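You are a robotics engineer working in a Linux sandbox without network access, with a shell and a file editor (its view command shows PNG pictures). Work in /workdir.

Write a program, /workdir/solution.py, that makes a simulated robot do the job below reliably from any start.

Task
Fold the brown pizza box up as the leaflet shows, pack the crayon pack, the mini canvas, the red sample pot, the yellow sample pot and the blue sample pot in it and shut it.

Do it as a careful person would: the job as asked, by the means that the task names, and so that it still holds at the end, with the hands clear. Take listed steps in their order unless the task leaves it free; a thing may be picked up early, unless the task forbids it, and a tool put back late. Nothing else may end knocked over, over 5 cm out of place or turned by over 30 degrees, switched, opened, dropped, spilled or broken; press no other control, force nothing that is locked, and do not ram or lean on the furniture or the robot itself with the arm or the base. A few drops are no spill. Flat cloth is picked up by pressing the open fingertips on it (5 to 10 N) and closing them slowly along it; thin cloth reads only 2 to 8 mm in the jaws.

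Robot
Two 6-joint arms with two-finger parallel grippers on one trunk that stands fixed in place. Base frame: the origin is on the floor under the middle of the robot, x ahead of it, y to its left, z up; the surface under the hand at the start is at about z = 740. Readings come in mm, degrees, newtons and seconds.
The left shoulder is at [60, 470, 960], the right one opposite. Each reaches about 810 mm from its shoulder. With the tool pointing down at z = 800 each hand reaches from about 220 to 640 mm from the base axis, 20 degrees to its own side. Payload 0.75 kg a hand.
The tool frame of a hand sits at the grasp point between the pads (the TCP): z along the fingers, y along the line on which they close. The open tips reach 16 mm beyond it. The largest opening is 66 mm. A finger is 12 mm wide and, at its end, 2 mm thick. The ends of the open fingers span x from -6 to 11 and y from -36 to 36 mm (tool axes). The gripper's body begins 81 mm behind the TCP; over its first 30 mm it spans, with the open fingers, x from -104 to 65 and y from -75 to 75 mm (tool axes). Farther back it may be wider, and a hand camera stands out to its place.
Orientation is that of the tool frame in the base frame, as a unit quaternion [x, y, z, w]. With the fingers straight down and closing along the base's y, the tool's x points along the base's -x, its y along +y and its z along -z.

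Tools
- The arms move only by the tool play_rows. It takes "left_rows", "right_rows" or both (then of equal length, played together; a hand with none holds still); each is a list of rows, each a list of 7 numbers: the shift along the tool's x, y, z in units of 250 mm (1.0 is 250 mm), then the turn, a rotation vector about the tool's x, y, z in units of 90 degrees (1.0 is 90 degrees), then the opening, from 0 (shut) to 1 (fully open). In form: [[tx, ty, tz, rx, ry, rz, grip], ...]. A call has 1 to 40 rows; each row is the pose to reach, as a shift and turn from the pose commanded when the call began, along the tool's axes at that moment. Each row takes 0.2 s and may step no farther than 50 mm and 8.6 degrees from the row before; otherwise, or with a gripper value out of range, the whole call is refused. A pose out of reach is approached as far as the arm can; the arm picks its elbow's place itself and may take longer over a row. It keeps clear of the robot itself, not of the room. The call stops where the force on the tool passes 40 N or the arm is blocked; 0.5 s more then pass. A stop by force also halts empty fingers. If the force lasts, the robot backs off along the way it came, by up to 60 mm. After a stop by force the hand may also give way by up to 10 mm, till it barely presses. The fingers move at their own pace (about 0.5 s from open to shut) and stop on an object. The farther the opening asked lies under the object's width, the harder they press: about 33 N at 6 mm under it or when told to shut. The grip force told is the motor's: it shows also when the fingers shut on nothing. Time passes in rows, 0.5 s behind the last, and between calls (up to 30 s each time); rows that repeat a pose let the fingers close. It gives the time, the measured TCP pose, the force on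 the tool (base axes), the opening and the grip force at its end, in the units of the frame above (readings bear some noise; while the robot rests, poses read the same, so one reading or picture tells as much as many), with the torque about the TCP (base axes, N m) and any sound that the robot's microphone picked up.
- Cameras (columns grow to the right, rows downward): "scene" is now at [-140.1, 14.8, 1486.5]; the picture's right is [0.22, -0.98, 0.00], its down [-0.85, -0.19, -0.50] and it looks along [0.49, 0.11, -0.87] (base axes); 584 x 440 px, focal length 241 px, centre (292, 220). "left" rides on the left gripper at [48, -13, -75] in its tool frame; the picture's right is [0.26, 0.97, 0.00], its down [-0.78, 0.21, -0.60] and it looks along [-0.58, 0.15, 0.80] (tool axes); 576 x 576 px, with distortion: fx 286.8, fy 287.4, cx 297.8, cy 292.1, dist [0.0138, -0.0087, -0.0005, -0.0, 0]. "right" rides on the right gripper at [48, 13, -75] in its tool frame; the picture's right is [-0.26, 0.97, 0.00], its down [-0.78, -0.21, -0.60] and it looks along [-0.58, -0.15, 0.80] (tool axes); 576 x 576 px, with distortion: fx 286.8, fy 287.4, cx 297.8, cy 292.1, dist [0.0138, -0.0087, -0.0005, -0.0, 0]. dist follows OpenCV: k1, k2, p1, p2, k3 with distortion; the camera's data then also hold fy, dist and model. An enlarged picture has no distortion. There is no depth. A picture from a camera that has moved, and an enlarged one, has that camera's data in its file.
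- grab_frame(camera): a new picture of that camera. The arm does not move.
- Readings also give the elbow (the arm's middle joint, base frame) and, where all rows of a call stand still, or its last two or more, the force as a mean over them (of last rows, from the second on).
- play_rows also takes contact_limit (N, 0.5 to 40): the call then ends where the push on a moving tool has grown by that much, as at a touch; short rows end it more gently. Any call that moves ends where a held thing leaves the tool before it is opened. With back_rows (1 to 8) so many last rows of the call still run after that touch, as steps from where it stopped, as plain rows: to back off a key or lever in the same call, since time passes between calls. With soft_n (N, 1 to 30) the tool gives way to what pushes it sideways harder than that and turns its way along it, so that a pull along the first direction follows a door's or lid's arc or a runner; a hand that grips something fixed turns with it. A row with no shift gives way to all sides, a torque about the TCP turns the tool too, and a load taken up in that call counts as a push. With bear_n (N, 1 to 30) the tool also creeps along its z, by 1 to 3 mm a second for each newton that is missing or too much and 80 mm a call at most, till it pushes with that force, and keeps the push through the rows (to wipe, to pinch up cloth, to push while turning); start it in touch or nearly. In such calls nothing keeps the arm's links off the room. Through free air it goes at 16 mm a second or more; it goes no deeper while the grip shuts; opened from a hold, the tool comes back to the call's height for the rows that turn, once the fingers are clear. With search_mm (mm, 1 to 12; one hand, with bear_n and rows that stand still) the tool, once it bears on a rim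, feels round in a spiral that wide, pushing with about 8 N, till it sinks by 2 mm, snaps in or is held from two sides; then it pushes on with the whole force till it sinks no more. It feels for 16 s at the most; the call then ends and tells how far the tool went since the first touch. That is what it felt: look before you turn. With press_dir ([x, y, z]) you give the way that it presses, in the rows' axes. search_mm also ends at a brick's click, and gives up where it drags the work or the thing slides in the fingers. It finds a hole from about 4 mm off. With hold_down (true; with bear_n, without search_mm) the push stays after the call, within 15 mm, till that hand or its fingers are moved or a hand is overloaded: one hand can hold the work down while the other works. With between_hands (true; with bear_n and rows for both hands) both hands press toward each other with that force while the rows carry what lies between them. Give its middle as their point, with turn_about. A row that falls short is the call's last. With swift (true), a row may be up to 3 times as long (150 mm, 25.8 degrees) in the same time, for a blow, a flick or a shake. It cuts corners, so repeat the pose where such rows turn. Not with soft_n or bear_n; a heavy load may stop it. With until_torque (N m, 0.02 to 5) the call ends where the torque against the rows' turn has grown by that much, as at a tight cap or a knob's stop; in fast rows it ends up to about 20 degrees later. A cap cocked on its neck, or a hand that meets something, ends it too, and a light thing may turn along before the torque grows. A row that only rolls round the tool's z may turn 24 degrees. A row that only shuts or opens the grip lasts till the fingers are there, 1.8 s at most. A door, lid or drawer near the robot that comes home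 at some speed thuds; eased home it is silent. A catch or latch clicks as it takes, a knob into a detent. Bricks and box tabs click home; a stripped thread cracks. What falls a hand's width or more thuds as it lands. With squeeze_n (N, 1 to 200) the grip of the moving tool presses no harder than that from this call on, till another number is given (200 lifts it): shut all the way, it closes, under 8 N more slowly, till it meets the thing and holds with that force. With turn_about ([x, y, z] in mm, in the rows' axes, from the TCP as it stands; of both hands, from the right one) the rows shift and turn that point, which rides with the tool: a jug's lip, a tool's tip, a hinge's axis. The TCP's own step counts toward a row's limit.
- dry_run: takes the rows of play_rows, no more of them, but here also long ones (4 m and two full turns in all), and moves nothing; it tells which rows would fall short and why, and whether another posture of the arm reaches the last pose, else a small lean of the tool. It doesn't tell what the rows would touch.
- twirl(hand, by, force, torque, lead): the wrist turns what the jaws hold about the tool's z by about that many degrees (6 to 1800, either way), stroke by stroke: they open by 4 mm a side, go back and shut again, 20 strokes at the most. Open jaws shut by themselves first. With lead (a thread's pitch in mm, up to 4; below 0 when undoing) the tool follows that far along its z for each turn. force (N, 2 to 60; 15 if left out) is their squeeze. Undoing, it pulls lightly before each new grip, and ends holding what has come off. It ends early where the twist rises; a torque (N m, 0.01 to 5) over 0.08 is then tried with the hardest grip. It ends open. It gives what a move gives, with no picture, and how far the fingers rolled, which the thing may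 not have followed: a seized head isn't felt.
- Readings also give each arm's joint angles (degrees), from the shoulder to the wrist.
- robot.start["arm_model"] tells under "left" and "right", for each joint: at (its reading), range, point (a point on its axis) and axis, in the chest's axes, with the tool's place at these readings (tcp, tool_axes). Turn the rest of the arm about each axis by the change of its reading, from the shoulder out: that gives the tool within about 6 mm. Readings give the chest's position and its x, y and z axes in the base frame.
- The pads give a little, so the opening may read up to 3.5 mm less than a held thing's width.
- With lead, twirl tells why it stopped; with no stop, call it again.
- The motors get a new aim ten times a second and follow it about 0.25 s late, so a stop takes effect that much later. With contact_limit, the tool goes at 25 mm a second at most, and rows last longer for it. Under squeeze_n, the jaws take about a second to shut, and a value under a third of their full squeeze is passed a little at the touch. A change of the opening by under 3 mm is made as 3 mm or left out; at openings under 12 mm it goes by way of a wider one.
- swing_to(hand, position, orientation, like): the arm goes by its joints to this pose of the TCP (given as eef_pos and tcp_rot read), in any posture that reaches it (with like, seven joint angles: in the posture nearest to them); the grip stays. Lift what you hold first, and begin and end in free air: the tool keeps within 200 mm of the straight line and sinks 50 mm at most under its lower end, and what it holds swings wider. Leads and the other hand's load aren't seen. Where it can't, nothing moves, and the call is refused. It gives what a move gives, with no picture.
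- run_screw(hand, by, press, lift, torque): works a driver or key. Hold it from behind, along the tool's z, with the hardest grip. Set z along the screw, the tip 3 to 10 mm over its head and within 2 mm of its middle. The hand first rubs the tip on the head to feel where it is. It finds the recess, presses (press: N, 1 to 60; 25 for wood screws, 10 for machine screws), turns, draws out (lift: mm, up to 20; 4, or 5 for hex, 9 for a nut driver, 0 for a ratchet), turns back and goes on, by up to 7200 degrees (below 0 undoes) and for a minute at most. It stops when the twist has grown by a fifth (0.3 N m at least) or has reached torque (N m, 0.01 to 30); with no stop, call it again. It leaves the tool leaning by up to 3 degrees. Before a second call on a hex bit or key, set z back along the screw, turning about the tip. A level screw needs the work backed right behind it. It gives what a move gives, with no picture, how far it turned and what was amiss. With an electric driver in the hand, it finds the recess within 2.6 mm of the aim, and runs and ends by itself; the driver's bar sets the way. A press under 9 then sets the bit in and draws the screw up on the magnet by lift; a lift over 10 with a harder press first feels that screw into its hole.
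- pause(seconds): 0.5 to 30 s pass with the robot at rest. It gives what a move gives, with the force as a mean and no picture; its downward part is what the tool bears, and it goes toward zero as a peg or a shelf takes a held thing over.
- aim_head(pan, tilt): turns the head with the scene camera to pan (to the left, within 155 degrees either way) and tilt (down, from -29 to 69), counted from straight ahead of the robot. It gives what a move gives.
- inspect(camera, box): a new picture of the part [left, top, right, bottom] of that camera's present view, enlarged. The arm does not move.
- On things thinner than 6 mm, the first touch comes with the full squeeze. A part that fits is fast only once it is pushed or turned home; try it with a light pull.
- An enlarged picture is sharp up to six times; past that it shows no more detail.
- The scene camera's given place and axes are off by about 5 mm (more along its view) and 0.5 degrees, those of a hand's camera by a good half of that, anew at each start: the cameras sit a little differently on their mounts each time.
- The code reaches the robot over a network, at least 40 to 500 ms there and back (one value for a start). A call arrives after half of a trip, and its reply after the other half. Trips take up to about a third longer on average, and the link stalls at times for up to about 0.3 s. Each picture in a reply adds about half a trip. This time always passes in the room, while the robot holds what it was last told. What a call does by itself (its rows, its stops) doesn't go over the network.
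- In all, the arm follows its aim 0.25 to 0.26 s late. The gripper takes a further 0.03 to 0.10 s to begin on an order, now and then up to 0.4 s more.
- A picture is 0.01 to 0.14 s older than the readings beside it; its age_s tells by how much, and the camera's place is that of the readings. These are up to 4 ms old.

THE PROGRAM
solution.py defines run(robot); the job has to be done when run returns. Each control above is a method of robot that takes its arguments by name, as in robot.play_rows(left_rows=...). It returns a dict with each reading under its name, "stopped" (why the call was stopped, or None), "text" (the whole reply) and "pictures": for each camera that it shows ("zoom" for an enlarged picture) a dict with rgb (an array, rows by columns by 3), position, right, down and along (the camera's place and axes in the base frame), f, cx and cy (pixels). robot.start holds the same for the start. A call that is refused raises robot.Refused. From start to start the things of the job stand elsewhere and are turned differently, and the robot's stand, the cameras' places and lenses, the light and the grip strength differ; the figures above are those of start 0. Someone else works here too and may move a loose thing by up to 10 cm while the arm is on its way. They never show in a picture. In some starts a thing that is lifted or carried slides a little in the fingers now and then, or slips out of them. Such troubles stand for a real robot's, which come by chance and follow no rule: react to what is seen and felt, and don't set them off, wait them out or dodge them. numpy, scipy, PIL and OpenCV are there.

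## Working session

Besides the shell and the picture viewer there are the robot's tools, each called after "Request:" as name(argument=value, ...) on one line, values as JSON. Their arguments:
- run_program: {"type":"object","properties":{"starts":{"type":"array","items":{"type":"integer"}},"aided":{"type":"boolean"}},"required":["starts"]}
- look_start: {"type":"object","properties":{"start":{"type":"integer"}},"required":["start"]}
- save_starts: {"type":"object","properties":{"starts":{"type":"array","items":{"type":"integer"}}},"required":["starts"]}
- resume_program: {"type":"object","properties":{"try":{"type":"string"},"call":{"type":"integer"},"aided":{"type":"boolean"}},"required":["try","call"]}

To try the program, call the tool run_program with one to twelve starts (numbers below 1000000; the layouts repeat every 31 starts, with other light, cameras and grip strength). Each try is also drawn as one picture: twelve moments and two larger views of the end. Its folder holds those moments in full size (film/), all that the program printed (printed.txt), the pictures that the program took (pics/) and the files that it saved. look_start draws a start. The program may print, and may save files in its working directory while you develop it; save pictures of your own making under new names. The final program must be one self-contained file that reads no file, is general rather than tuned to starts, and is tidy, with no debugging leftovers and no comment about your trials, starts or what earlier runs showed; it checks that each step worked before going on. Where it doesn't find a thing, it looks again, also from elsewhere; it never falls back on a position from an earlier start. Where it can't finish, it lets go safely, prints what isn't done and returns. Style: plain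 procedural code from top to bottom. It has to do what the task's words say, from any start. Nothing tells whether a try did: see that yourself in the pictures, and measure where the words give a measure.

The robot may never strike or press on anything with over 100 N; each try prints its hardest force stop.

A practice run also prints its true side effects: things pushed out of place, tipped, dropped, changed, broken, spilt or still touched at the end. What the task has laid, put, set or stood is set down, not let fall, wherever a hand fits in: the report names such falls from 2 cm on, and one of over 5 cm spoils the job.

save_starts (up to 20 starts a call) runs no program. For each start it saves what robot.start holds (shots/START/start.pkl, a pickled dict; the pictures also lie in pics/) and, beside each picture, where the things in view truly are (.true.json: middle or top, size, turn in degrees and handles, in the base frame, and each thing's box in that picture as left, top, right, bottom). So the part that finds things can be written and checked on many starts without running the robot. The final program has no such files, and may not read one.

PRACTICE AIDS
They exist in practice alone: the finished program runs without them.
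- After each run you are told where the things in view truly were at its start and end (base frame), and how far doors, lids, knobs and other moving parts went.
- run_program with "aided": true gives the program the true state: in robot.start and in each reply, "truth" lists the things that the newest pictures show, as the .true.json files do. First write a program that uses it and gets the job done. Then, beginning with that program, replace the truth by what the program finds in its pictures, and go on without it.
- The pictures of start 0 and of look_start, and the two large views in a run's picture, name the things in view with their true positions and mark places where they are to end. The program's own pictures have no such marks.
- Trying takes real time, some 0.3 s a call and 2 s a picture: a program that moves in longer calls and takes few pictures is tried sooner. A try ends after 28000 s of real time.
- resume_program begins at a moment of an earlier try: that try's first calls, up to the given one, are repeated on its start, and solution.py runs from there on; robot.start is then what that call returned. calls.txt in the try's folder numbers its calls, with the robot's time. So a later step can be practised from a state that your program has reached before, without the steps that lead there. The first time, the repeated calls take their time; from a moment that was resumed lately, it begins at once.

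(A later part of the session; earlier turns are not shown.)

View /workdir/pics/sheet.png

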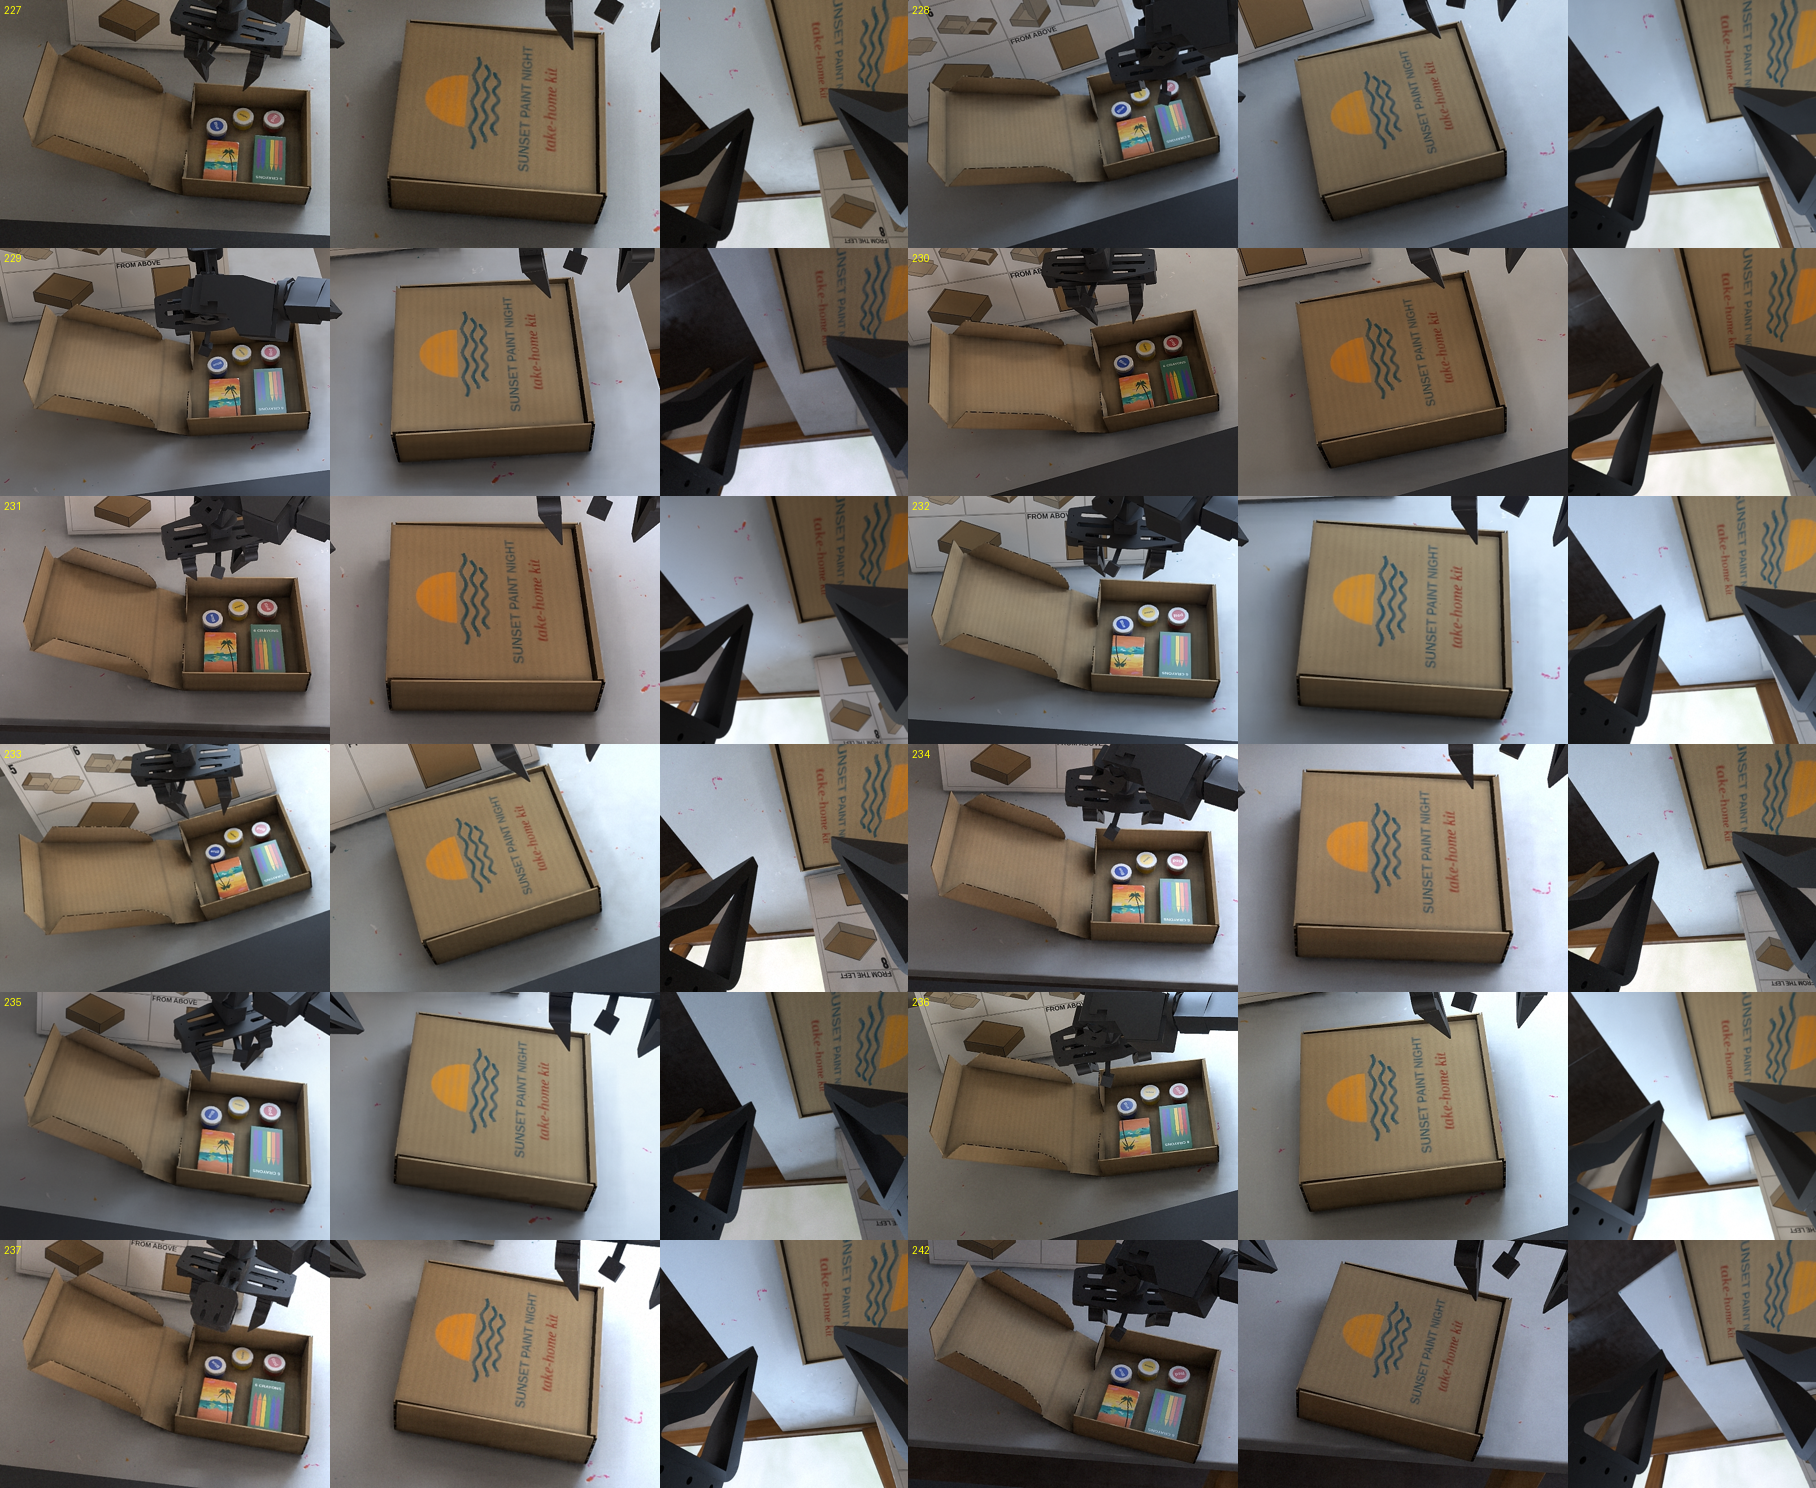

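Request:
run_program(starts=[238,239,240,241,243,244,245,246,247,248,249,250])

```text
start 238: the program ran to its end; ended at 1284 s after 574 calls; force stops 0; side effects: none; picture: runs/123_start238/film.png
truly, at the start (base frame, mm): brown pizza box middle [325.0, 166.0, 741.0], turned 11.0 degrees; crayon pack middle [363.0, -188.0, 748.0], turned -96.0 degrees; brown pizza box inside top [325.0, 167.0, 742.0], turned 11.0 degrees; mini canvas middle [321.0, -265.0, 748.0], turned 81.0 degrees; red sample pot middle [607.0, -229.0, 749.0], turned 149.0 degrees; yellow sample pot middle [429.0, -93.0, 749.0], turned 33.0 degrees; blue sample pot middle [542.0, -282.0, 749.0], turned -101.0 degrees; brown pizza box left front ear middle [235.0, 24.0, 741.0], turned to -0.0 degrees (shut 90.0, open 0.0); brown pizza box front wall middle [349.0, 48.0, 741.0], turned to -0.0 degrees (shut 90.0, open 0.0); brown pizza box wall top middle [355.0, 20.0, 741.0], turned to -0.0 degrees (shut 90.0, open 0.0); brown pizza box left side middle [211.0, 143.0, 741.0], turned to 0.0 degrees (shut 90.0, open 0.0); brown pizza box inner wall middle [360.0, -8.0, 741.0], turned to -0.0 degrees (shut 90.0, open 0.0); brown pizza box right front ear middle [464.0, 70.0, 741.0], turned to -0.0 degrees (shut 90.0, open 0.0); brown pizza box right side middle [440.0, 189.0, 741.0], turned to -0.0 degrees (shut 90.0, open 0.0); brown pizza box left back ear middle [188.0, 261.0, 741.0], turned to 0.0 degrees (shut 90.0, open 0.0); brown pizza box back wall middle [302.0, 284.0, 741.0], turned to -0.0 degrees (shut 90.0, open 0.0)
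truly, at the end (base frame, mm): brown pizza box middle [368.0, -47.0, 741.0], turned -3.0 degrees; brown pizza box wall top middle [363.0, -139.0, 793.0], turned to 90.0 degrees (shut 90.0, open 0.0); brown pizza box left front ear middle [301.0, -136.0, 767.0], turned to 89.6 degrees (shut 90.0, open 0.0); brown pizza box front wall middle [363.0, -142.0, 767.0], turned to 89.5 degrees (shut 90.0, open 0.0); brown pizza box inner wall middle [363.0, -137.0, 767.0], turned to 89.2 degrees (shut 90.0, open 0.0); brown pizza box lid flap middle [363.0, -134.0, 765.0], turned to 87.4 degrees (shut 90.0, open 0.0)
truly, parts that move: brown pizza box left front ear turns from 90 (shut) to 0 (open) degrees: -0 at the start, -27.7 to 155 on the way, 89.6 at the end; brown pizza box front wall turns from 90 (shut) to 0 (open) degrees: -0 at the start, -0 to 90.6 on the way, 89.5 at the end; brown pizza box wall top turns from 90 (shut) to 0 (open) degrees: -0 at the start, -0 to 102.3 on the way, 90 at the end; brown pizza box left side turns from 90 (shut) to 0 (open) degrees: 0 at the start, 0 to 150.1 on the way, 89.4 at the end; brown pizza box inner wall turns from 90 (shut) to 0 (open) degrees: -0 at the start, -0 to 107.1 on the way, 89.2 at the end; brown pizza box right front ear turns from 90 (shut) to 0 (open) degrees: -0 at the start, -28.1 to 156.5 on the way, 89.6 at the end; brown pizza box right side turns from 90 (shut) to 0 (open) degrees: -0 at the start, -0 to 150.5 on the way, 89.4 at the end; brown pizza box left back ear turns from 90 (shut) to 0 (open) degrees: 0 at the start, -27.7 to 154.9 on the way, 89.5 at the end
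The box is folded, packed and shut.

start 239: the program ran to its end; ended at 1320 s after 610 calls; force stops 0; side effects: none; picture: runs/123_start239/film.png
truly, at the start (base frame, mm): brown pizza box middle [452.0, 217.0, 741.0], turned 6.0 degrees; crayon pack middle [419.0, -119.0, 748.0], turned -104.0 degrees; brown pizza box inside top [451.0, 218.0, 742.0], turned 6.0 degrees; mini canvas middle [299.0, -10.0, 748.0], turned 132.0 degrees; red sample pot middle [677.0, -129.0, 749.0], turned 146.0 degrees; yellow sample pot middle [452.0, -37.0, 749.0], turned -119.0 degrees; blue sample pot middle [580.0, -63.0, 749.0], turned 107.0 degrees; brown pizza box left side middle [335.0, 205.0, 741.0], turned to 0.0 degrees (shut 90.0, open 0.0); brown pizza box left back ear middle [323.0, 324.0, 741.0], turned to 0.0 degrees (shut 90.0, open 0.0); brown pizza box left front ear middle [348.0, 84.0, 741.0], turned to -0.0 degrees (shut 90.0, open 0.0); brown pizza box back wall middle [439.0, 337.0, 741.0], turned to -0.0 degrees (shut 90.0, open 0.0); brown pizza box front wall middle [464.0, 97.0, 741.0], turned to -0.0 degrees (shut 90.0, open 0.0); brown pizza box inner wall middle [470.0, 41.0, 741.0], turned to -0.0 degrees (shut 90.0, open 0.0); brown pizza box wall top middle [467.0, 68.0, 741.0], turned to -0.0 degrees (shut 90.0, open 0.0); brown pizza box right side middle [568.0, 229.0, 741.0], turned to 0.0 degrees (shut 90.0, open 0.0); brown pizza box left lid wing middle [319.0, 446.0, 741.0], turned to 0.0 degrees (shut 90.0, open 0.0)
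truly, at the end (base frame, mm): brown pizza box middle [347.0, -31.0, 741.0], turned -11.0 degrees; crayon pack middle [312.0, -61.0, 750.0], turned -101.0 degrees; brown pizza box inside top [347.0, -29.0, 742.0], turned -11.0 degrees; mini canvas middle [320.0, 15.0, 750.0], turned -102.0 degrees; red sample pot middle [387.0, -81.0, 751.0], turned 115.0 degrees; yellow sample pot middle [399.0, -32.0, 751.0], turned 164.0 degrees; blue sample pot middle [385.0, 14.0, 751.0], turned 46.0 degrees; brown pizza box wall top middle [328.0, -121.0, 793.0], turned to 90.1 degrees (shut 90.0, open 0.0); brown pizza box front wall middle [328.0, -123.0, 767.0], turned to 89.5 degrees (shut 90.0, open 0.0); brown pizza box inner wall middle [329.0, -118.0, 767.0], turned to 89.1 degrees (shut 90.0, open 0.0); brown pizza box lid flap middle [329.0, -116.0, 765.0], turned to 88.3 degrees (shut 90.0, open 0.0); brown pizza box left front ear middle [268.0, -109.0, 767.0], turned to 89.6 degrees (shut 90.0, open 0.0)
truly, parts that move: brown pizza box left side turns from 90 (shut) to 0 (open) degrees: 0 at the start, 0 to 149.6 on the way, 89.2 at the end; brown pizza box left back ear turns from 90 (shut) to 0 (open) degrees: 0 at the start, -27.7 to 154.5 on the way, 89.6 at the end; brown pizza box left front ear turns from 90 (shut) to 0 (open) degrees: -0 at the start, -27.7 to 157 on the way, 89.6 at the end; brown pizza box back wall turns from 90 (shut) to 0 (open) degrees: -0 at the start, -0.2 to 90.5 on the way, 89.9 at the end; brown pizza box front wall turns from 90 (shut) to 0 (open) degrees: -0 at the start, -0 to 91.2 on the way, 89.5 at the end; brown pizza box inner wall turns from 90 (shut) to 0 (open) degrees: -0 at the start, -0 to 105.2 on the way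, 89.1 at the end; brown pizza box wall top turns from 90 (shut) to 0 (open) degrees: -0 at the start, -0.1 to 102.5 on the way, 90.1 at the end; brown pizza box right side turns from 90 (shut) to 0 (open) degrees: 0 at the start, 0 to 150.3 on the way, 89.2 at the end
The box is folded, packed and shut.

start 240: the program ran to its end; ended at 1223 s after 561 calls; force stops 0; side effects: none; picture: runs/123_start240/film.png
truly, at the start (base frame, mm): brown pizza box middle [363.0, 104.0, 741.0], turned 12.0 degrees; crayon pack middle [409.0, -161.0, 748.0], turned -143.0 degrees; brown pizza box inside top [363.0, 105.0, 742.0], turned 12.0 degrees; mini canvas middle [256.0, -200.0, 748.0], turned -39.0 degrees; red sample pot middle [263.0, -102.0, 749.0], turned -107.0 degrees; yellow sample pot middle [370.0, -251.0, 749.0], turned -82.0 degrees; blue sample pot middle [559.0, -222.0, 749.0], turned 169.0 degrees; brown pizza box front wall middle [389.0, -14.0, 741.0], turned to -0.0 degrees (shut 90.0, open 0.0); brown pizza box left side middle [249.0, 79.0, 741.0], turned to 0.0 degrees (shut 90.0, open 0.0); brown pizza box wall top middle [395.0, -42.0, 741.0], turned to -0.0 degrees (shut 90.0, open 0.0); brown pizza box left front ear middle [275.0, -39.0, 741.0], turned to -0.0 degrees (shut 90.0, open 0.0); brown pizza box inner wall middle [401.0, -69.0, 741.0], turned to -0.0 degrees (shut 90.0, open 0.0); brown pizza box right side middle [478.0, 128.0, 741.0], turned to 0.0 degrees (shut 90.0, open 0.0); brown pizza box right front ear middle [503.0, 10.0, 741.0], turned to -0.0 degrees (shut 90.0, open 0.0); brown pizza box back wall middle [338.0, 222.0, 741.0], turned to -0.0 degrees (shut 90.0, open 0.0); brown pizza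 box left back ear middle [224.0, 197.0, 741.0], turned to 0.0 degrees (shut 90.0, open 0.0)
truly, at the end (base frame, mm): brown pizza box middle [388.0, -48.0, 741.0], turned -1.0 degrees; brown pizza box wall top middle [386.0, -140.0, 793.0], turned to 89.9 degrees (shut 90.0, open 0.0); brown pizza box front wall middle [386.0, -142.0, 767.0], turned to 89.5 degrees (shut 90.0, open 0.0); brown pizza box inner wall middle [386.0, -137.0, 767.0], turned to 89.4 degrees (shut 90.0, open 0.0); brown pizza box lid flap middle [386.0, -134.0, 765.0], turned to 86.2 degrees (shut 90.0, open 0.0)
truly, parts that move: brown pizza box front wall turns from 90 (shut) to 0 (open) degrees: -0 at the start, -0 to 90.6 on the way, 89.5 at the end; brown pizza box left side turns from 90 (shut) to 0 (open) degrees: 0 at the start, 0 to 151.6 on the way, 89.7 at the end; brown pizza box wall top turns from 90 (shut) to 0 (open) degrees: -0 at the start, -0 to 102.4 on the way, 89.9 at the end; brown pizza box left front ear turns from 90 (shut) to 0 (open) degrees: -0 at the start, -34.2 to 154.5 on the way, 89.6 at the end; brown pizza box inner wall turns from 90 (shut) to 0 (open) degrees: -0 at the start, -0 to 106.9 on the way, 89.4 at the end; brown pizza box right side turns from 90 (shut) to 0 (open) degrees: 0 at the start, 0 to 150.3 on the way, 89.4 at the end; brown pizza box right front ear turns from 90 (shut) to 0 (open) degrees: -0 at the start, -27.7 to 154.6 on the way, 89.6 at the end; brown pizza box back wall turns from 90 (shut) to 0 (open) degrees: -0 at the start, -0.2 to 90.5 on the way, 88.2 at the end
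The box is folded, packed and shut.

start 241: the program ran to its end; ended at 1524 s after 566 calls; force stops 0; side effects: none; picture: runs/123_start241/film.png
truly, at the start (base frame, mm): brown pizza box middle [284.0, 141.0, 741.0], turned 2.0 degrees; crayon pack middle [439.0, -124.0, 748.0], turned -84.0 degrees; brown pizza box inside top [284.0, 142.0, 742.0], turned 2.0 degrees; mini canvas middle [318.0, -190.0, 748.0], turned -83.0 degrees; red sample pot middle [614.0, -145.0, 749.0], turned -70.0 degrees; yellow sample pot middle [547.0, -119.0, 749.0], turned 97.0 degrees; blue sample pot middle [464.0, -226.0, 749.0], turned -73.0 degrees; brown pizza box right front ear middle [404.0, 24.0, 741.0], turned to -0.0 degrees (shut 90.0, open 0.0); brown pizza box front wall middle [288.0, 21.0, 741.0], turned to -0.0 degrees (shut 90.0, open 0.0); brown pizza box wall top middle [289.0, -8.0, 741.0], turned to -0.0 degrees (shut 90.0, open 0.0); brown pizza box right side middle [401.0, 145.0, 741.0], turned to 0.0 degrees (shut 90.0, open 0.0); brown pizza box inner wall middle [289.0, -36.0, 741.0], turned to -0.0 degrees (shut 90.0, open 0.0); brown pizza box right back ear middle [396.0, 265.0, 741.0], turned to 0.0 degrees (shut 90.0, open 0.0); brown pizza box back wall middle [280.0, 262.0, 741.0], turned to -0.0 degrees (shut 90.0, open 0.0); box leaflet middle [617.0, 173.0, 873.0], turned -93.0 degrees; brown pizza box left back ear middle [163.0, 257.0, 741.0], turned to 0.0 degrees (shut 90.0, open 0.0)
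truly, at the end (base frame, mm): brown pizza box middle [365.0, -48.0, 741.0], turned -3.0 degrees; brown pizza box wall top middle [360.0, -140.0, 793.0], turned to 89.8 degrees (shut 90.0, open 0.0); brown pizza box front wall middle [360.0, -142.0, 767.0], turned to 89.5 degrees (shut 90.0, open 0.0); brown pizza box inner wall middle [360.0, -137.0, 767.0], turned to 89.4 degrees (shut 90.0, open 0.0); brown pizza box lid flap middle [360.0, -134.0, 765.0], turned to 86.5 degrees (shut 90.0, open 0.0)
truly, parts that move: brown pizza box right front ear turns from 90 (shut) to 0 (open) degrees: -0 at the start, -27.7 to 156.3 on the way, 89.6 at the end; brown pizza box front wall turns from 90 (shut) to 0 (open) degrees: -0 at the start, -0 to 90.7 on the way, 89.5 at the end; brown pizza box wall top turns from 90 (shut) to 0 (open) degrees: -0 at the start, -0 to 102.2 on the way, 89.8 at the end; brown pizza box right side turns from 90 (shut) to 0 (open) degrees: 0 at the start, 0 to 149.5 on the way, 89.4 at the end; brown pizza box inner wall turns from 90 (shut) to 0 (open) degrees: -0 at the start, -0 to 107.8 on the way, 89.4 at the end; brown pizza box right back ear turns from 90 (shut) to 0 (open) degrees: 0 at the start, -27.7 to 156.4 on the way, 89.5 at the end; brown pizza box back wall turns from 90 (shut) to 0 (open) degrees: -0 at the start, -0.2 to 90.5 on the way, 88.3 at the end; brown pizza box left back ear turns from 90 (shut) to 0 (open) degrees: 0 at the start, -27.6 to 154.9 on the way, 90.8 at the end
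The box is folded, packed and shut.

start 243: the program ran to its end; ended at 1275 s after 575 calls; force stops 0; side effects: none; picture: runs/123_start243/film.png
truly, at the start (base frame, mm): brown pizza box middle [348.0, 162.0, 741.0], turned 38.0 degrees; crayon pack middle [413.0, -126.0, 748.0], turned 84.0 degrees; brown pizza box inside top [348.0, 163.0, 742.0], turned 38.0 degrees; mini canvas middle [274.0, -97.0, 748.0], turned -5.0 degrees; red sample pot middle [530.0, -178.0, 749.0], turned 47.0 degrees; yellow sample pot middle [598.0, -131.0, 749.0], turned 87.0 degrees; blue sample pot middle [302.0, -182.0, 749.0], turned -37.0 degrees; brown pizza box left side middle [256.0, 90.0, 741.0], turned to 0.0 degrees (shut 90.0, open 0.0); brown pizza box front wall middle [423.0, 67.0, 741.0], turned to -0.0 degrees (shut 90.0, open 0.0); brown pizza box left front ear middle [331.0, -5.0, 741.0], turned to -0.0 degrees (shut 90.0, open 0.0); brown pizza box wall top middle [440.0, 45.0, 741.0], turned to -0.0 degrees (shut 90.0, open 0.0); brown pizza box inner wall middle [458.0, 23.0, 741.0], turned to -0.0 degrees (shut 90.0, open 0.0); brown pizza box right side middle [441.0, 234.0, 741.0], turned to -0.0 degrees (shut 90.0, open 0.0); brown pizza box back wall middle [274.0, 257.0, 741.0], turned to -0.0 degrees (shut 90.0, open 0.0); brown pizza box right front ear middle [515.0, 139.0, 741.0], turned to -0.0 degrees (shut 90.0, open 0.0); brown pizza box left back ear middle [182.0, 185.0, 741.0], turned to 0.0 degrees (shut 90.0, open 0.0)
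truly, at the end (base frame, mm): brown pizza box middle [392.0, -52.0, 741.0], turned -1.0 degrees; crayon pack middle [364.0, -83.0, 750.0], turned 90.0 degrees; brown pizza box inside top [392.0, -50.0, 742.0], turned -1.0 degrees; mini canvas middle [356.0, -15.0, 750.0], turned -91.0 degrees; blue sample pot middle [423.0, -3.0, 751.0], turned -98.0 degrees; brown pizza box wall top middle [391.0, -144.0, 793.0], turned to 89.6 degrees (shut 90.0, open 0.0); brown pizza box left front ear middle [329.0, -143.0, 767.0], turned to 89.6 degrees (shut 90.0, open 0.0); brown pizza box front wall middle [391.0, -146.0, 767.0], turned to 89.5 degrees (shut 90.0, open 0.0); brown pizza box inner wall middle [391.0, -141.0, 767.0], turned to 89.7 degrees (shut 90.0, open 0.0); brown pizza box lid flap middle [391.0, -138.0, 765.0], turned to 85.8 degrees (shut 90.0, open 0.0)
truly, parts that move: brown pizza box left side turns from 90 (shut) to 0 (open) degrees: 0 at the start, 0 to 151.1 on the way, 89.6 at the end; brown pizza box front wall turns from 90 (shut) to 0 (open) degrees: -0 at the start, -0 to 90.5 on the way, 89.5 at the end; brown pizza box left front ear turns from 90 (shut) to 0 (open) degrees: -0 at the start, -31.9 to 156.4 on the way, 89.6 at the end; brown pizza box wall top turns from 90 (shut) to 0 (open) degrees: -0 at the start, -0 to 102.1 on the way, 89.6 at the end; brown pizza box inner wall turns from 90 (shut) to 0 (open) degrees: -0 at the start, -0 to 105.5 on the way, 89.7 at the end; brown pizza box right side turns from 90 (shut) to 0 (open) degrees: -0 at the start, -0 to 152.9 on the way, 89.7 at the end; brown pizza box back wall turns from 90 (shut) to 0 (open) degrees: -0 at the start, -0.2 to 90.5 on the way, 87.8 at the end;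 brown pizza box right front ear turns from 90 (shut) to 0 (open) degrees: -0 at the start, -39.5 to 155.5 on the way, 89.6 at the end
The box is folded, packed and shut.

start 244: the program ran to its end; ended at 1214 s after 523 calls; force stops 0; side effects: none; picture: runs/123_start244/film.png
truly, at the start (base frame, mm): brown pizza box middle [459.0, 16.0, 741.0], turned -6.0 degrees; crayon pack middle [445.0, -230.0, 748.0], turned -94.0 degrees; brown pizza box inside top [459.0, 17.0, 742.0], turned -6.0 degrees; mini canvas middle [327.0, -268.0, 748.0], turned 136.0 degrees; red sample pot middle [621.0, -233.0, 749.0], turned -36.0 degrees; yellow sample pot middle [544.0, -238.0, 749.0], turned -92.0 degrees; blue sample pot middle [303.0, -187.0, 749.0], turned 172.0 degrees; brown pizza box inner wall middle [442.0, -160.0, 741.0], turned to -0.0 degrees (shut 90.0, open 0.0); brown pizza box left side middle [343.0, 28.0, 741.0], turned to 0.0 degrees (shut 90.0, open 0.0); brown pizza box wall top middle [444.0, -132.0, 741.0], turned to -0.0 degrees (shut 90.0, open 0.0); brown pizza box left back ear middle [355.0, 147.0, 741.0], turned to 0.0 degrees (shut 90.0, open 0.0); brown pizza box front wall middle [447.0, -104.0, 741.0], turned to -0.0 degrees (shut 90.0, open 0.0); brown pizza box left front ear middle [331.0, -93.0, 741.0], turned to -0.0 degrees (shut 90.0, open 0.0); brown pizza box right front ear middle [563.0, -116.0, 741.0], turned to -0.0 degrees (shut 90.0, open 0.0); brown pizza box back wall middle [471.0, 136.0, 741.0], turned to -0.0 degrees (shut 90.0, open 0.0); brown pizza box left lid wing middle [375.0, 267.0, 741.0], turned to 0.0 degrees (shut 90.0, open 0.0)
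truly, at the end (base frame, mm): brown pizza box middle [390.0, -57.0, 741.0], turned -5.0 degrees; brown pizza box wall top middle [382.0, -149.0, 793.0], turned to 90.0 degrees (shut 90.0, open 0.0); brown pizza box front wall middle [382.0, -151.0, 767.0], turned to 89.5 degrees (shut 90.0, open 0.0); brown pizza box inner wall middle [383.0, -146.0, 767.0], turned to 89.4 degrees (shut 90.0, open 0.0); brown pizza box lid flap middle [383.0, -143.0, 765.0], turned to 85.7 degrees (shut 90.0, open 0.0)
truly, parts that move: brown pizza box inner wall turns from 90 (shut) to 0 (open) degrees: -0 at the start, -0 to 107.8 on the way, 89.4 at the end; brown pizza box left side turns from 90 (shut) to 0 (open) degrees: 0 at the start, 0 to 150.2 on the way, 89.5 at the end; brown pizza box wall top turns from 90 (shut) to 0 (open) degrees: -0 at the start, -0 to 102.5 on the way, 90 at the end; brown pizza box left back ear turns from 90 (shut) to 0 (open) degrees: 0 at the start, -27.7 to 156.4 on the way, 89.6 at the end; brown pizza box front wall turns from 90 (shut) to 0 (open) degrees: -0 at the start, -0 to 90.6 on the way, 89.5 at the end; brown pizza box left front ear turns from 90 (shut) to 0 (open) degrees: -0 at the start, -27.7 to 155.1 on the way, 89.6 at the end; brown pizza box right front ear turns from 90 (shut) to 0 (open) degrees: -0 at the start, -28.5 to 155.8 on the way, 89.6 at the end; brown pizza box back wall turns from 90 (shut) to 0 (open) degrees: -0 at the start, -0.2 to 90.5 on the way, 87.8 at the end
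The box is folded, packed and shut.

start 245: the program ran to its end; ended at 1756 s after 727 calls; force stops 0; side effects: none; picture: runs/123_start245/film.png
truly, at the start (base frame, mm): brown pizza box middle [434.0, 345.0, 741.0], turned 17.0 degrees; crayon pack middle [485.0, 62.0, 748.0], turned -17.0 degrees; brown pizza box inside top [434.0, 346.0, 742.0], turned 17.0 degrees; mini canvas middle [357.0, 37.0, 748.0], turned -98.0 degrees; red sample pot middle [308.0, 128.0, 749.0], turned -136.0 degrees; yellow sample pot middle [637.0, 148.0, 749.0], turned 134.0 degrees; blue sample pot middle [445.0, -34.0, 749.0], turned -5.0 degrees; brown pizza box left side middle [322.0, 311.0, 741.0], turned to 0.0 degrees (shut 90.0, open 0.0); brown pizza box left back ear middle [288.0, 426.0, 741.0], turned to 0.0 degrees (shut 90.0, open 0.0); brown pizza box back wall middle [399.0, 461.0, 741.0], turned to -0.0 degrees (shut 90.0, open 0.0); brown pizza box left front ear middle [357.0, 195.0, 741.0], turned to -0.0 degrees (shut 90.0, open 0.0); brown pizza box front wall middle [469.0, 229.0, 741.0], turned to -0.0 degrees (shut 90.0, open 0.0); brown pizza box wall top middle [477.0, 202.0, 741.0], turned to -0.0 degrees (shut 90.0, open 0.0); brown pizza box right side middle [546.0, 379.0, 741.0], turned to 0.0 degrees (shut 90.0, open 0.0); brown pizza box right back ear middle [511.0, 493.0, 741.0], turned to 0.0 degrees (shut 90.0, open 0.0); brown pizza box inner wall middle [485.0, 175.0, 741.0], turned to -0.0 degrees (shut 90.0, open 0.0)
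truly, at the end (base frame, mm): brown pizza box middle [299.0, 23.0, 741.0], turned -9.0 degrees; crayon pack middle [266.0, -8.0, 750.0], turned 81.0 degrees; brown pizza box inside top [299.0, 24.0, 742.0], turned -9.0 degrees; mini canvas middle [271.0, 65.0, 750.0], turned -99.0 degrees; red sample pot middle [344.0, -28.0, 751.0], turned -120.0 degrees; yellow sample pot middle [354.0, 23.0, 751.0], turned 103.0 degrees; blue sample pot middle [337.0, 68.0, 751.0], turned -113.0 degrees; brown pizza box wall top middle [284.0, -69.0, 793.0], turned to 89.9 degrees (shut 90.0, open 0.0); brown pizza box front wall middle [284.0, -71.0, 767.0], turned to 89.5 degrees (shut 90.0, open 0.0); brown pizza box inner wall middle [285.0, -66.0, 767.0], turned to 89.3 degrees (shut 90.0, open 0.0); brown pizza box lid flap middle [285.0, -63.0, 765.0], turned to 87.2 degrees (shut 90.0, open 0.0)
truly, parts that move: brown pizza box left side turns from 90 (shut) to 0 (open) degrees: 0 at the start, 0 to 150.2 on the way, 89.2 at the end; brown pizza box left back ear turns from 90 (shut) to 0 (open) degrees: 0 at the start, -27.8 to 155.7 on the way, 89.5 at the end; brown pizza box back wall turns from 90 (shut) to 0 (open) degrees: -0 at the start, -0.2 to 90.5 on the way, 89.1 at the end; brown pizza box left front ear turns from 90 (shut) to 0 (open) degrees: -0 at the start, -27.8 to 154.3 on the way, 89.6 at the end; brown pizza box front wall turns from 90 (shut) to 0 (open) degrees: -0 at the start, -0 to 91.1 on the way, 89.5 at the end; brown pizza box wall top turns from 90 (shut) to 0 (open) degrees: -0 at the start, -0.1 to 102.5 on the way, 89.9 at the end; brown pizza box right side turns from 90 (shut) to 0 (open) degrees: 0 at the start, 0 to 150.4 on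 the way, 89.2 at the end; brown pizza box right back ear turns from 90 (shut) to 0 (open) degrees: 0 at the start, -27.7 to 155.6 on the way, 89.5 at the end
The box is folded, packed and shut.

start 246: the program ran to its end; ended at 1388 s after 629 calls; force stops 0; side effects: none; picture: runs/123_start246/film.png
truly, at the start (base frame, mm): brown pizza box middle [360.0, 97.0, 741.0], turned 10.0 degrees; crayon pack middle [325.0, -194.0, 748.0], turned -25.0 degrees; brown pizza box inside top [360.0, 98.0, 742.0], turned 10.0 degrees; mini canvas middle [221.0, -218.0, 748.0], turned 12.0 degrees; red sample pot middle [438.0, -147.0, 749.0], turned -39.0 degrees; yellow sample pot middle [532.0, -188.0, 749.0], turned -93.0 degrees; blue sample pot middle [503.0, -130.0, 749.0], turned -21.0 degrees; brown pizza box left side middle [245.0, 76.0, 741.0], turned to 0.0 degrees (shut 90.0, open 0.0); brown pizza box front wall middle [382.0, -22.0, 741.0], turned to -0.0 degrees (shut 90.0, open 0.0); brown pizza box right side middle [475.0, 118.0, 741.0], turned to 0.0 degrees (shut 90.0, open 0.0); brown pizza box wall top middle [387.0, -50.0, 741.0], turned to -0.0 degrees (shut 90.0, open 0.0); brown pizza box back wall middle [338.0, 216.0, 741.0], turned to -0.0 degrees (shut 90.0, open 0.0); brown pizza box left front ear middle [267.0, -44.0, 741.0], turned to -0.0 degrees (shut 90.0, open 0.0); brown pizza box inner wall middle [392.0, -77.0, 741.0], turned to -0.0 degrees (shut 90.0, open 0.0); brown pizza box left back ear middle [224.0, 194.0, 741.0], turned to 0.0 degrees (shut 90.0, open 0.0); brown pizza box right front ear middle [497.0, -2.0, 741.0], turned to -0.0 degrees (shut 90.0, open 0.0)
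truly, at the end (base frame, mm): brown pizza box middle [365.0, -39.0, 741.0], turned -4.0 degrees; brown pizza box wall top middle [358.0, -131.0, 793.0], turned to 90.1 degrees (shut 90.0, open 0.0); brown pizza box left front ear middle [296.0, -126.0, 767.0], turned to 89.6 degrees (shut 90.0, open 0.0); brown pizza box front wall middle [358.0, -133.0, 767.0], turned to 89.5 degrees (shut 90.0, open 0.0); brown pizza box inner wall middle [358.0, -128.0, 767.0], turned to 89.1 degrees (shut 90.0, open 0.0); brown pizza box lid flap middle [358.0, -125.0, 765.0], turned to 86.4 degrees (shut 90.0, open 0.0)
truly, parts that move: brown pizza box left side turns from 90 (shut) to 0 (open) degrees: 0 at the start, 0 to 149.2 on the way, 89.2 at the end; brown pizza box front wall turns from 90 (shut) to 0 (open) degrees: -0 at the start, -0 to 90.8 on the way, 89.5 at the end; brown pizza box right side turns from 90 (shut) to 0 (open) degrees: 0 at the start, 0 to 148.4 on the way, 89.2 at the end; brown pizza box wall top turns from 90 (shut) to 0 (open) degrees: -0 at the start, -0 to 102.1 on the way, 90.1 at the end; brown pizza box back wall turns from 90 (shut) to 0 (open) degrees: -0 at the start, -0.2 to 90.5 on the way, 88.3 at the end; brown pizza box left front ear turns from 90 (shut) to 0 (open) degrees: -0 at the start, -27.7 to 155.1 on the way, 89.6 at the end; brown pizza box inner wall turns from 90 (shut) to 0 (open) degrees: -0 at the start, -0 to 95.8 on the way, 89.1 at the end; brown pizza box left back ear turns from 90 (shut) to 0 (open) degrees: 0 at the start, -27.7 to 154.9 on the way, 90.6 at the end
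The box is folded, packed and shut.

start 247: the program ran to its end; ended at 2958 s after 1844 calls; force stops 0; side effects: none; picture: runs/123_start247/film.png
truly, at the start (base frame, mm): brown pizza box middle [385.0, 145.0, 741.0], turned 29.0 degrees; crayon pack middle [385.0, -145.0, 748.0], turned 25.0 degrees; brown pizza box inside top [384.0, 146.0, 742.0], turned 29.0 degrees; mini canvas middle [258.0, -162.0, 748.0], turned -46.0 degrees; red sample pot middle [496.0, -133.0, 749.0], turned 71.0 degrees; yellow sample pot middle [570.0, -135.0, 749.0], turned 129.0 degrees; blue sample pot middle [687.0, -158.0, 749.0], turned -102.0 degrees; brown pizza box left side middle [282.0, 87.0, 741.0], turned to 0.0 degrees (shut 90.0, open 0.0); brown pizza box left front ear middle [342.0, -19.0, 741.0], turned to -0.0 degrees (shut 90.0, open 0.0); brown pizza box back wall middle [326.0, 250.0, 741.0], turned to -0.0 degrees (shut 90.0, open 0.0); brown pizza box left back ear middle [224.0, 192.0, 741.0], turned to 0.0 degrees (shut 90.0, open 0.0); brown pizza box front wall middle [444.0, 39.0, 741.0], turned to -0.0 degrees (shut 90.0, open 0.0); brown pizza box inner wall middle [471.0, -10.0, 741.0], turned to -0.0 degrees (shut 90.0, open 0.0); brown pizza box wall top middle [457.0, 14.0, 741.0], turned to -0.0 degrees (shut 90.0, open 0.0); brown pizza box right side middle [487.0, 202.0, 741.0], turned to 0.0 degrees (shut 90.0, open 0.0); brown pizza box right back ear middle [428.0, 306.0, 741.0], turned to 0.0 degrees (shut 90.0, open 0.0)
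truly, at the end (base frame, mm): brown pizza box middle [381.0, -53.0, 741.0], turned -1.0 degrees; crayon pack middle [359.0, -82.0, 750.0], turned 87.0 degrees; brown pizza box inside top [381.0, -52.0, 742.0], turned -1.0 degrees; mini canvas middle [347.0, -13.0, 750.0], turned 88.0 degrees; red sample pot middle [432.0, -93.0, 751.0], turned 24.0 degrees; yellow sample pot middle [438.0, -45.0, 751.0], turned 97.0 degrees; blue sample pot middle [745.0, -139.0, 749.0], turned -94.0 degrees; brown pizza box lid flap middle [389.0, 261.0, 852.0], turned to 59.3 degrees (shut 90.0, open 0.0); brown pizza box lid middle [387.0, 173.0, 796.0], turned to -2.5 degrees (shut 90.0, open 0.0); brown pizza box left lid wing middle [299.0, 171.0, 817.0], turned to 89.8 degrees (shut 90.0, open 0.0); brown pizza box right lid wing middle [473.0, 167.0, 817.0], turned to 95.1 degrees (shut 90.0, open 0.0); brown pizza box wall top middle [379.0, -146.0, 793.0], turned to 88.4 degrees (shut 90.0, open 0.0); brown pizza box front wall middle [379.0, -148.0, 767.0], turned to 89.5 degrees (shut 90.0, open 0.0); brown pizza box inner wall middle [379.0, -143.0, 768.0], turned to 90.8 degrees (shut 90.0, open 0.0); brown pizza box back wall middle [384.0, 65.0, 752.0], turned to 24.3 degrees (shut 90.0, open 0.0); box leaflet middle [694.0, 182.0, 873.0], turned -90.0 degrees
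truly, parts that move: brown pizza box left side turns from 90 (shut) to 0 (open) degrees: 0 at the start, 0 to 151.2 on the way, 89.6 at the end; brown pizza box left front ear turns from 90 (shut) to 0 (open) degrees: -0 at the start, -31.9 to 154.6 on the way, 89.6 at the end; brown pizza box back wall turns from 90 (shut) to 0 (open) degrees: -0 at the start, -0.2 to 26.5 on the way, 24.3 at the end; brown pizza box left back ear turns from 90 (shut) to 0 (open) degrees: 0 at the start, -31.8 to 154.4 on the way, 88.3 at the end; brown pizza box front wall turns from 90 (shut) to 0 (open) degrees: -0 at the start, -0 to 90.6 on the way, 89.5 at the end; brown pizza box inner wall turns from 90 (shut) to 0 (open) degrees: -0 at the start, -0 to 108.1 on the way, 90.8 at the end; brown pizza box wall top turns from 90 (shut) to 0 (open) degrees: -0 at the start, -0 to 102.1 on the way, 88.4 at the end; brown pizza box right side turns from 90 (shut) to 0 (open) degrees: 0 at the start, 0 to 150.5 on the way, 89.4 at the end
Stopped: not all things are packed (the blue sample pot cannot be found). Steps not done: pack, lid.

start 248: the program ran to its end; ended at 1307 s after 595 calls; force stops 0; side effects: none; picture: runs/123_start248/film.png
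truly, at the start (base frame, mm): brown pizza box middle [403.0, 205.0, 741.0], turned -4.0 degrees; crayon pack middle [420.0, -183.0, 748.0], turned -54.0 degrees; brown pizza box inside top [403.0, 206.0, 742.0], turned -4.0 degrees; mini canvas middle [263.0, -33.0, 748.0], turned -91.0 degrees; red sample pot middle [569.0, -54.0, 749.0], turned 1.0 degrees; yellow sample pot middle [350.0, -59.0, 749.0], turned -64.0 degrees; blue sample pot middle [321.0, -125.0, 749.0], turned -11.0 degrees; brown pizza box left side middle [286.0, 213.0, 741.0], turned to 0.0 degrees (shut 90.0, open 0.0); brown pizza box front wall middle [395.0, 84.0, 741.0], turned to -0.0 degrees (shut 90.0, open 0.0); brown pizza box wall top middle [393.0, 56.0, 741.0], turned to -0.0 degrees (shut 90.0, open 0.0); brown pizza box left front ear middle [278.0, 92.0, 741.0], turned to -0.0 degrees (shut 90.0, open 0.0); brown pizza box back wall middle [411.0, 325.0, 741.0], turned to -0.0 degrees (shut 90.0, open 0.0); brown pizza box right side middle [520.0, 197.0, 741.0], turned to 0.0 degrees (shut 90.0, open 0.0); brown pizza box inner wall middle [391.0, 28.0, 741.0], turned to -0.0 degrees (shut 90.0, open 0.0); brown pizza box left back ear middle [295.0, 333.0, 741.0], turned to 0.0 degrees (shut 90.0, open 0.0); brown pizza box right front ear middle [511.0, 76.0, 741.0], turned to -0.0 degrees (shut 90.0, open 0.0)
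truly, at the end (base frame, mm): brown pizza box wall top middle [379.0, -143.0, 793.0], turned to 90.2 degrees (shut 90.0, open 0.0); brown pizza box front wall middle [379.0, -145.0, 767.0], turned to 89.5 degrees (shut 90.0, open 0.0); brown pizza box inner wall middle [380.0, -140.0, 767.0], turned to 89.0 degrees (shut 90.0, open 0.0); brown pizza box lid flap middle [380.0, -137.0, 765.0], turned to 87.3 degrees (shut 90.0, open 0.0)
truly, parts that move: brown pizza box left side turns from 90 (shut) to 0 (open) degrees: 0 at the start, 0 to 151.8 on the way, 89.2 at the end; brown pizza box front wall turns from 90 (shut) to 0 (open) degrees: -0 at the start, -0.1 to 90.5 on the way, 89.5 at the end; brown pizza box wall top turns from 90 (shut) to 0 (open) degrees: -0 at the start, -0.1 to 102.1 on the way, 90.2 at the end; brown pizza box left front ear turns from 90 (shut) to 0 (open) degrees: -0 at the start, -35 to 155.3 on the way, 89.6 at the end; brown pizza box back wall turns from 90 (shut) to 0 (open) degrees: -0 at the start, -0.2 to 90.5 on the way, 89.1 at the end; brown pizza box right side turns from 90 (shut) to 0 (open) degrees: 0 at the start, 0 to 153.1 on the way, 89.2 at the end; brown pizza box inner wall turns from 90 (shut) to 0 (open) degrees: -0 at the start, -0 to 106.9 on the way, 89 at the end; brown pizza box left back ear turns from 90 (shut) to 0 (open) degrees: 0 at the start, -34.9 to 156 on the way, 90 at the end
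The box is folded, packed and shut.

start 249: the program ran to its end; ended at 1263 s after 530 calls; force stops 0; side effects: none; picture: runs/123_start249/film.png
truly, at the start (base frame, mm): brown pizza box middle [379.0, 59.0, 741.0], turned -8.0 degrees; crayon pack middle [418.0, -220.0, 748.0], turned -6.0 degrees; brown pizza box inside top [380.0, 60.0, 742.0], turned -8.0 degrees; mini canvas middle [317.0, -277.0, 748.0], turned -21.0 degrees; red sample pot middle [566.0, -125.0, 749.0], turned -114.0 degrees; yellow sample pot middle [537.0, -236.0, 749.0], turned -144.0 degrees; blue sample pot middle [608.0, -263.0, 749.0], turned -45.0 degrees; brown pizza box left side middle [264.0, 76.0, 741.0], turned to -0.0 degrees (shut 90.0, open 0.0); brown pizza box front wall middle [362.0, -60.0, 741.0], turned to -0.0 degrees (shut 90.0, open 0.0); brown pizza box wall top middle [358.0, -88.0, 741.0], turned to -0.0 degrees (shut 90.0, open 0.0); brown pizza box left front ear middle [246.0, -44.0, 741.0], turned to -0.0 degrees (shut 90.0, open 0.0); brown pizza box back wall middle [397.0, 178.0, 741.0], turned to -0.0 degrees (shut 90.0, open 0.0); brown pizza box right side middle [495.0, 42.0, 741.0], turned to 0.0 degrees (shut 90.0, open 0.0); brown pizza box inner wall middle [354.0, -116.0, 741.0], turned to -0.0 degrees (shut 90.0, open 0.0); brown pizza box left back ear middle [281.0, 195.0, 741.0], turned to 0.0 degrees (shut 90.0, open 0.0); brown pizza box right front ear middle [477.0, -78.0, 741.0], turned to -0.0 degrees (shut 90.0, open 0.0)
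truly, at the end (base frame, mm): brown pizza box middle [382.0, -58.0, 741.0], turned -5.0 degrees; brown pizza box wall top middle [374.0, -151.0, 793.0], turned to 90.2 degrees (shut 90.0, open 0.0); brown pizza box left front ear middle [312.0, -145.0, 767.0], turned to 89.6 degrees (shut 90.0, open 0.0); brown pizza box front wall middle [373.0, -153.0, 767.0], turned to 89.5 degrees (shut 90.0, open 0.0); brown pizza box inner wall middle [374.0, -148.0, 767.0], turned to 89.0 degrees (shut 90.0, open 0.0); brown pizza box lid flap middle [374.0, -144.0, 765.0], turned to 85.8 degrees (shut 90.0, open 0.0)
truly, parts that move: brown pizza box left side turns from 90 (shut) to 0 (open) degrees: -0 at the start, -0 to 150.6 on the way, 89.6 at the end; brown pizza box front wall turns from 90 (shut) to 0 (open) degrees: -0 at the start, -0 to 90.5 on the way, 89.5 at the end; brown pizza box wall top turns from 90 (shut) to 0 (open) degrees: -0 at the start, -0 to 102.3 on the way, 90.2 at the end; brown pizza box left front ear turns from 90 (shut) to 0 (open) degrees: -0 at the start, -29.6 to 155.7 on the way, 89.6 at the end; brown pizza box back wall turns from 90 (shut) to 0 (open) degrees: -0 at the start, -0.2 to 90.5 on the way, 87.8 at the end; brown pizza box right side turns from 90 (shut) to 0 (open) degrees: 0 at the start, 0 to 151.9 on the way, 89.6 at the end; brown pizza box inner wall turns from 90 (shut) to 0 (open) degrees: -0 at the start, -0 to 106.9 on the way, 89 at the end; brown pizza box left back ear turns from 90 (shut) to 0 (open) degrees: 0 at the start, -29.5 to 155.9 on the way, 89.5 at the end
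The box is folded, packed and shut.

start 250: the program ran to its end; ended at 1361 s after 568 calls; force stops 0; side effects: none; picture: runs/123_start250/film.png
truly, at the start (base frame, mm): brown pizza box middle [379.0, 78.0, 741.0], turned -13.0 degrees; crayon pack middle [407.0, -164.0, 750.0], turned -117.0 degrees; brown pizza box inside top [379.0, 79.0, 742.0], turned -13.0 degrees; mini canvas middle [263.0, -169.0, 748.0], turned 108.0 degrees; red sample pot middle [589.0, -58.0, 749.0], turned 80.0 degrees; yellow sample pot middle [535.0, -143.0, 749.0], turned 5.0 degrees; blue sample pot middle [664.0, -118.0, 749.0], turned 99.0 degrees; brown pizza box left side middle [264.0, 103.0, 741.0], turned to -0.0 degrees (shut 90.0, open 0.0); brown pizza box left back ear middle [291.0, 220.0, 741.0], turned to 0.0 degrees (shut 90.0, open 0.0); brown pizza box left front ear middle [238.0, -15.0, 741.0], turned to -0.0 degrees (shut 90.0, open 0.0); brown pizza box inner wall middle [340.0, -95.0, 741.0], turned to -0.0 degrees (shut 90.0, open 0.0); brown pizza box back wall middle [405.0, 195.0, 741.0], turned to -0.0 degrees (shut 90.0, open 0.0); brown pizza box front wall middle [352.0, -40.0, 741.0], turned to -0.0 degrees (shut 90.0, open 0.0); brown pizza box wall top middle [346.0, -68.0, 741.0], turned to -0.0 degrees (shut 90.0, open 0.0); brown pizza box right front ear middle [466.0, -66.0, 741.0], turned to 0.0 degrees (shut 90.0, open 0.0); brown pizza box right side middle [493.0, 52.0, 741.0], turned to 0.0 degrees (shut 90.0, open 0.0)
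truly, at the end (base frame, mm): brown pizza box wall top middle [348.0, -133.0, 793.0], turned to 90.7 degrees (shut 90.0, open 0.0); brown pizza box front wall middle [348.0, -135.0, 767.0], turned to 89.5 degrees (shut 90.0, open 0.0); brown pizza box inner wall middle [349.0, -130.0, 767.0], turned to 88.7 degrees (shut 90.0, open 0.0); brown pizza box lid flap middle [349.0, -127.0, 765.0], turned to 87.1 degrees (shut 90.0, open 0.0)
truly, parts that move: brown pizza box left side turns from 90 (shut) to 0 (open) degrees: -0 at the start, -0 to 150.9 on the way, 89.7 at the end; brown pizza box left back ear turns from 90 (shut) to 0 (open) degrees: 0 at the start, -31.1 to 154.2 on the way, 89.7 at the end; brown pizza box left front ear turns from 90 (shut) to 0 (open) degrees: -0 at the start, -31.2 to 154.1 on the way, 89.6 at the end; brown pizza box inner wall turns from 90 (shut) to 0 (open) degrees: -0 at the start, -0 to 106 on the way, 88.7 at the end; brown pizza box back wall turns from 90 (shut) to 0 (open) degrees: -0 at the start, -0.2 to 90.5 on the way, 89 at the end; brown pizza box front wall turns from 90 (shut) to 0 (open) degrees: -0 at the start, -0 to 91 on the way, 89.5 at the end; brown pizza box wall top turns from 90 (shut) to 0 (open) degrees: -0 at the start, -0 to 102.2 on the way, 90.7 at the end; brown pizza box right front ear turns from 90 (shut) to 0 (open) degrees: 0 at the start, -27.7 to 154.4 on the way, 89.6 at the end
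The box is folded, packed and shut.
```

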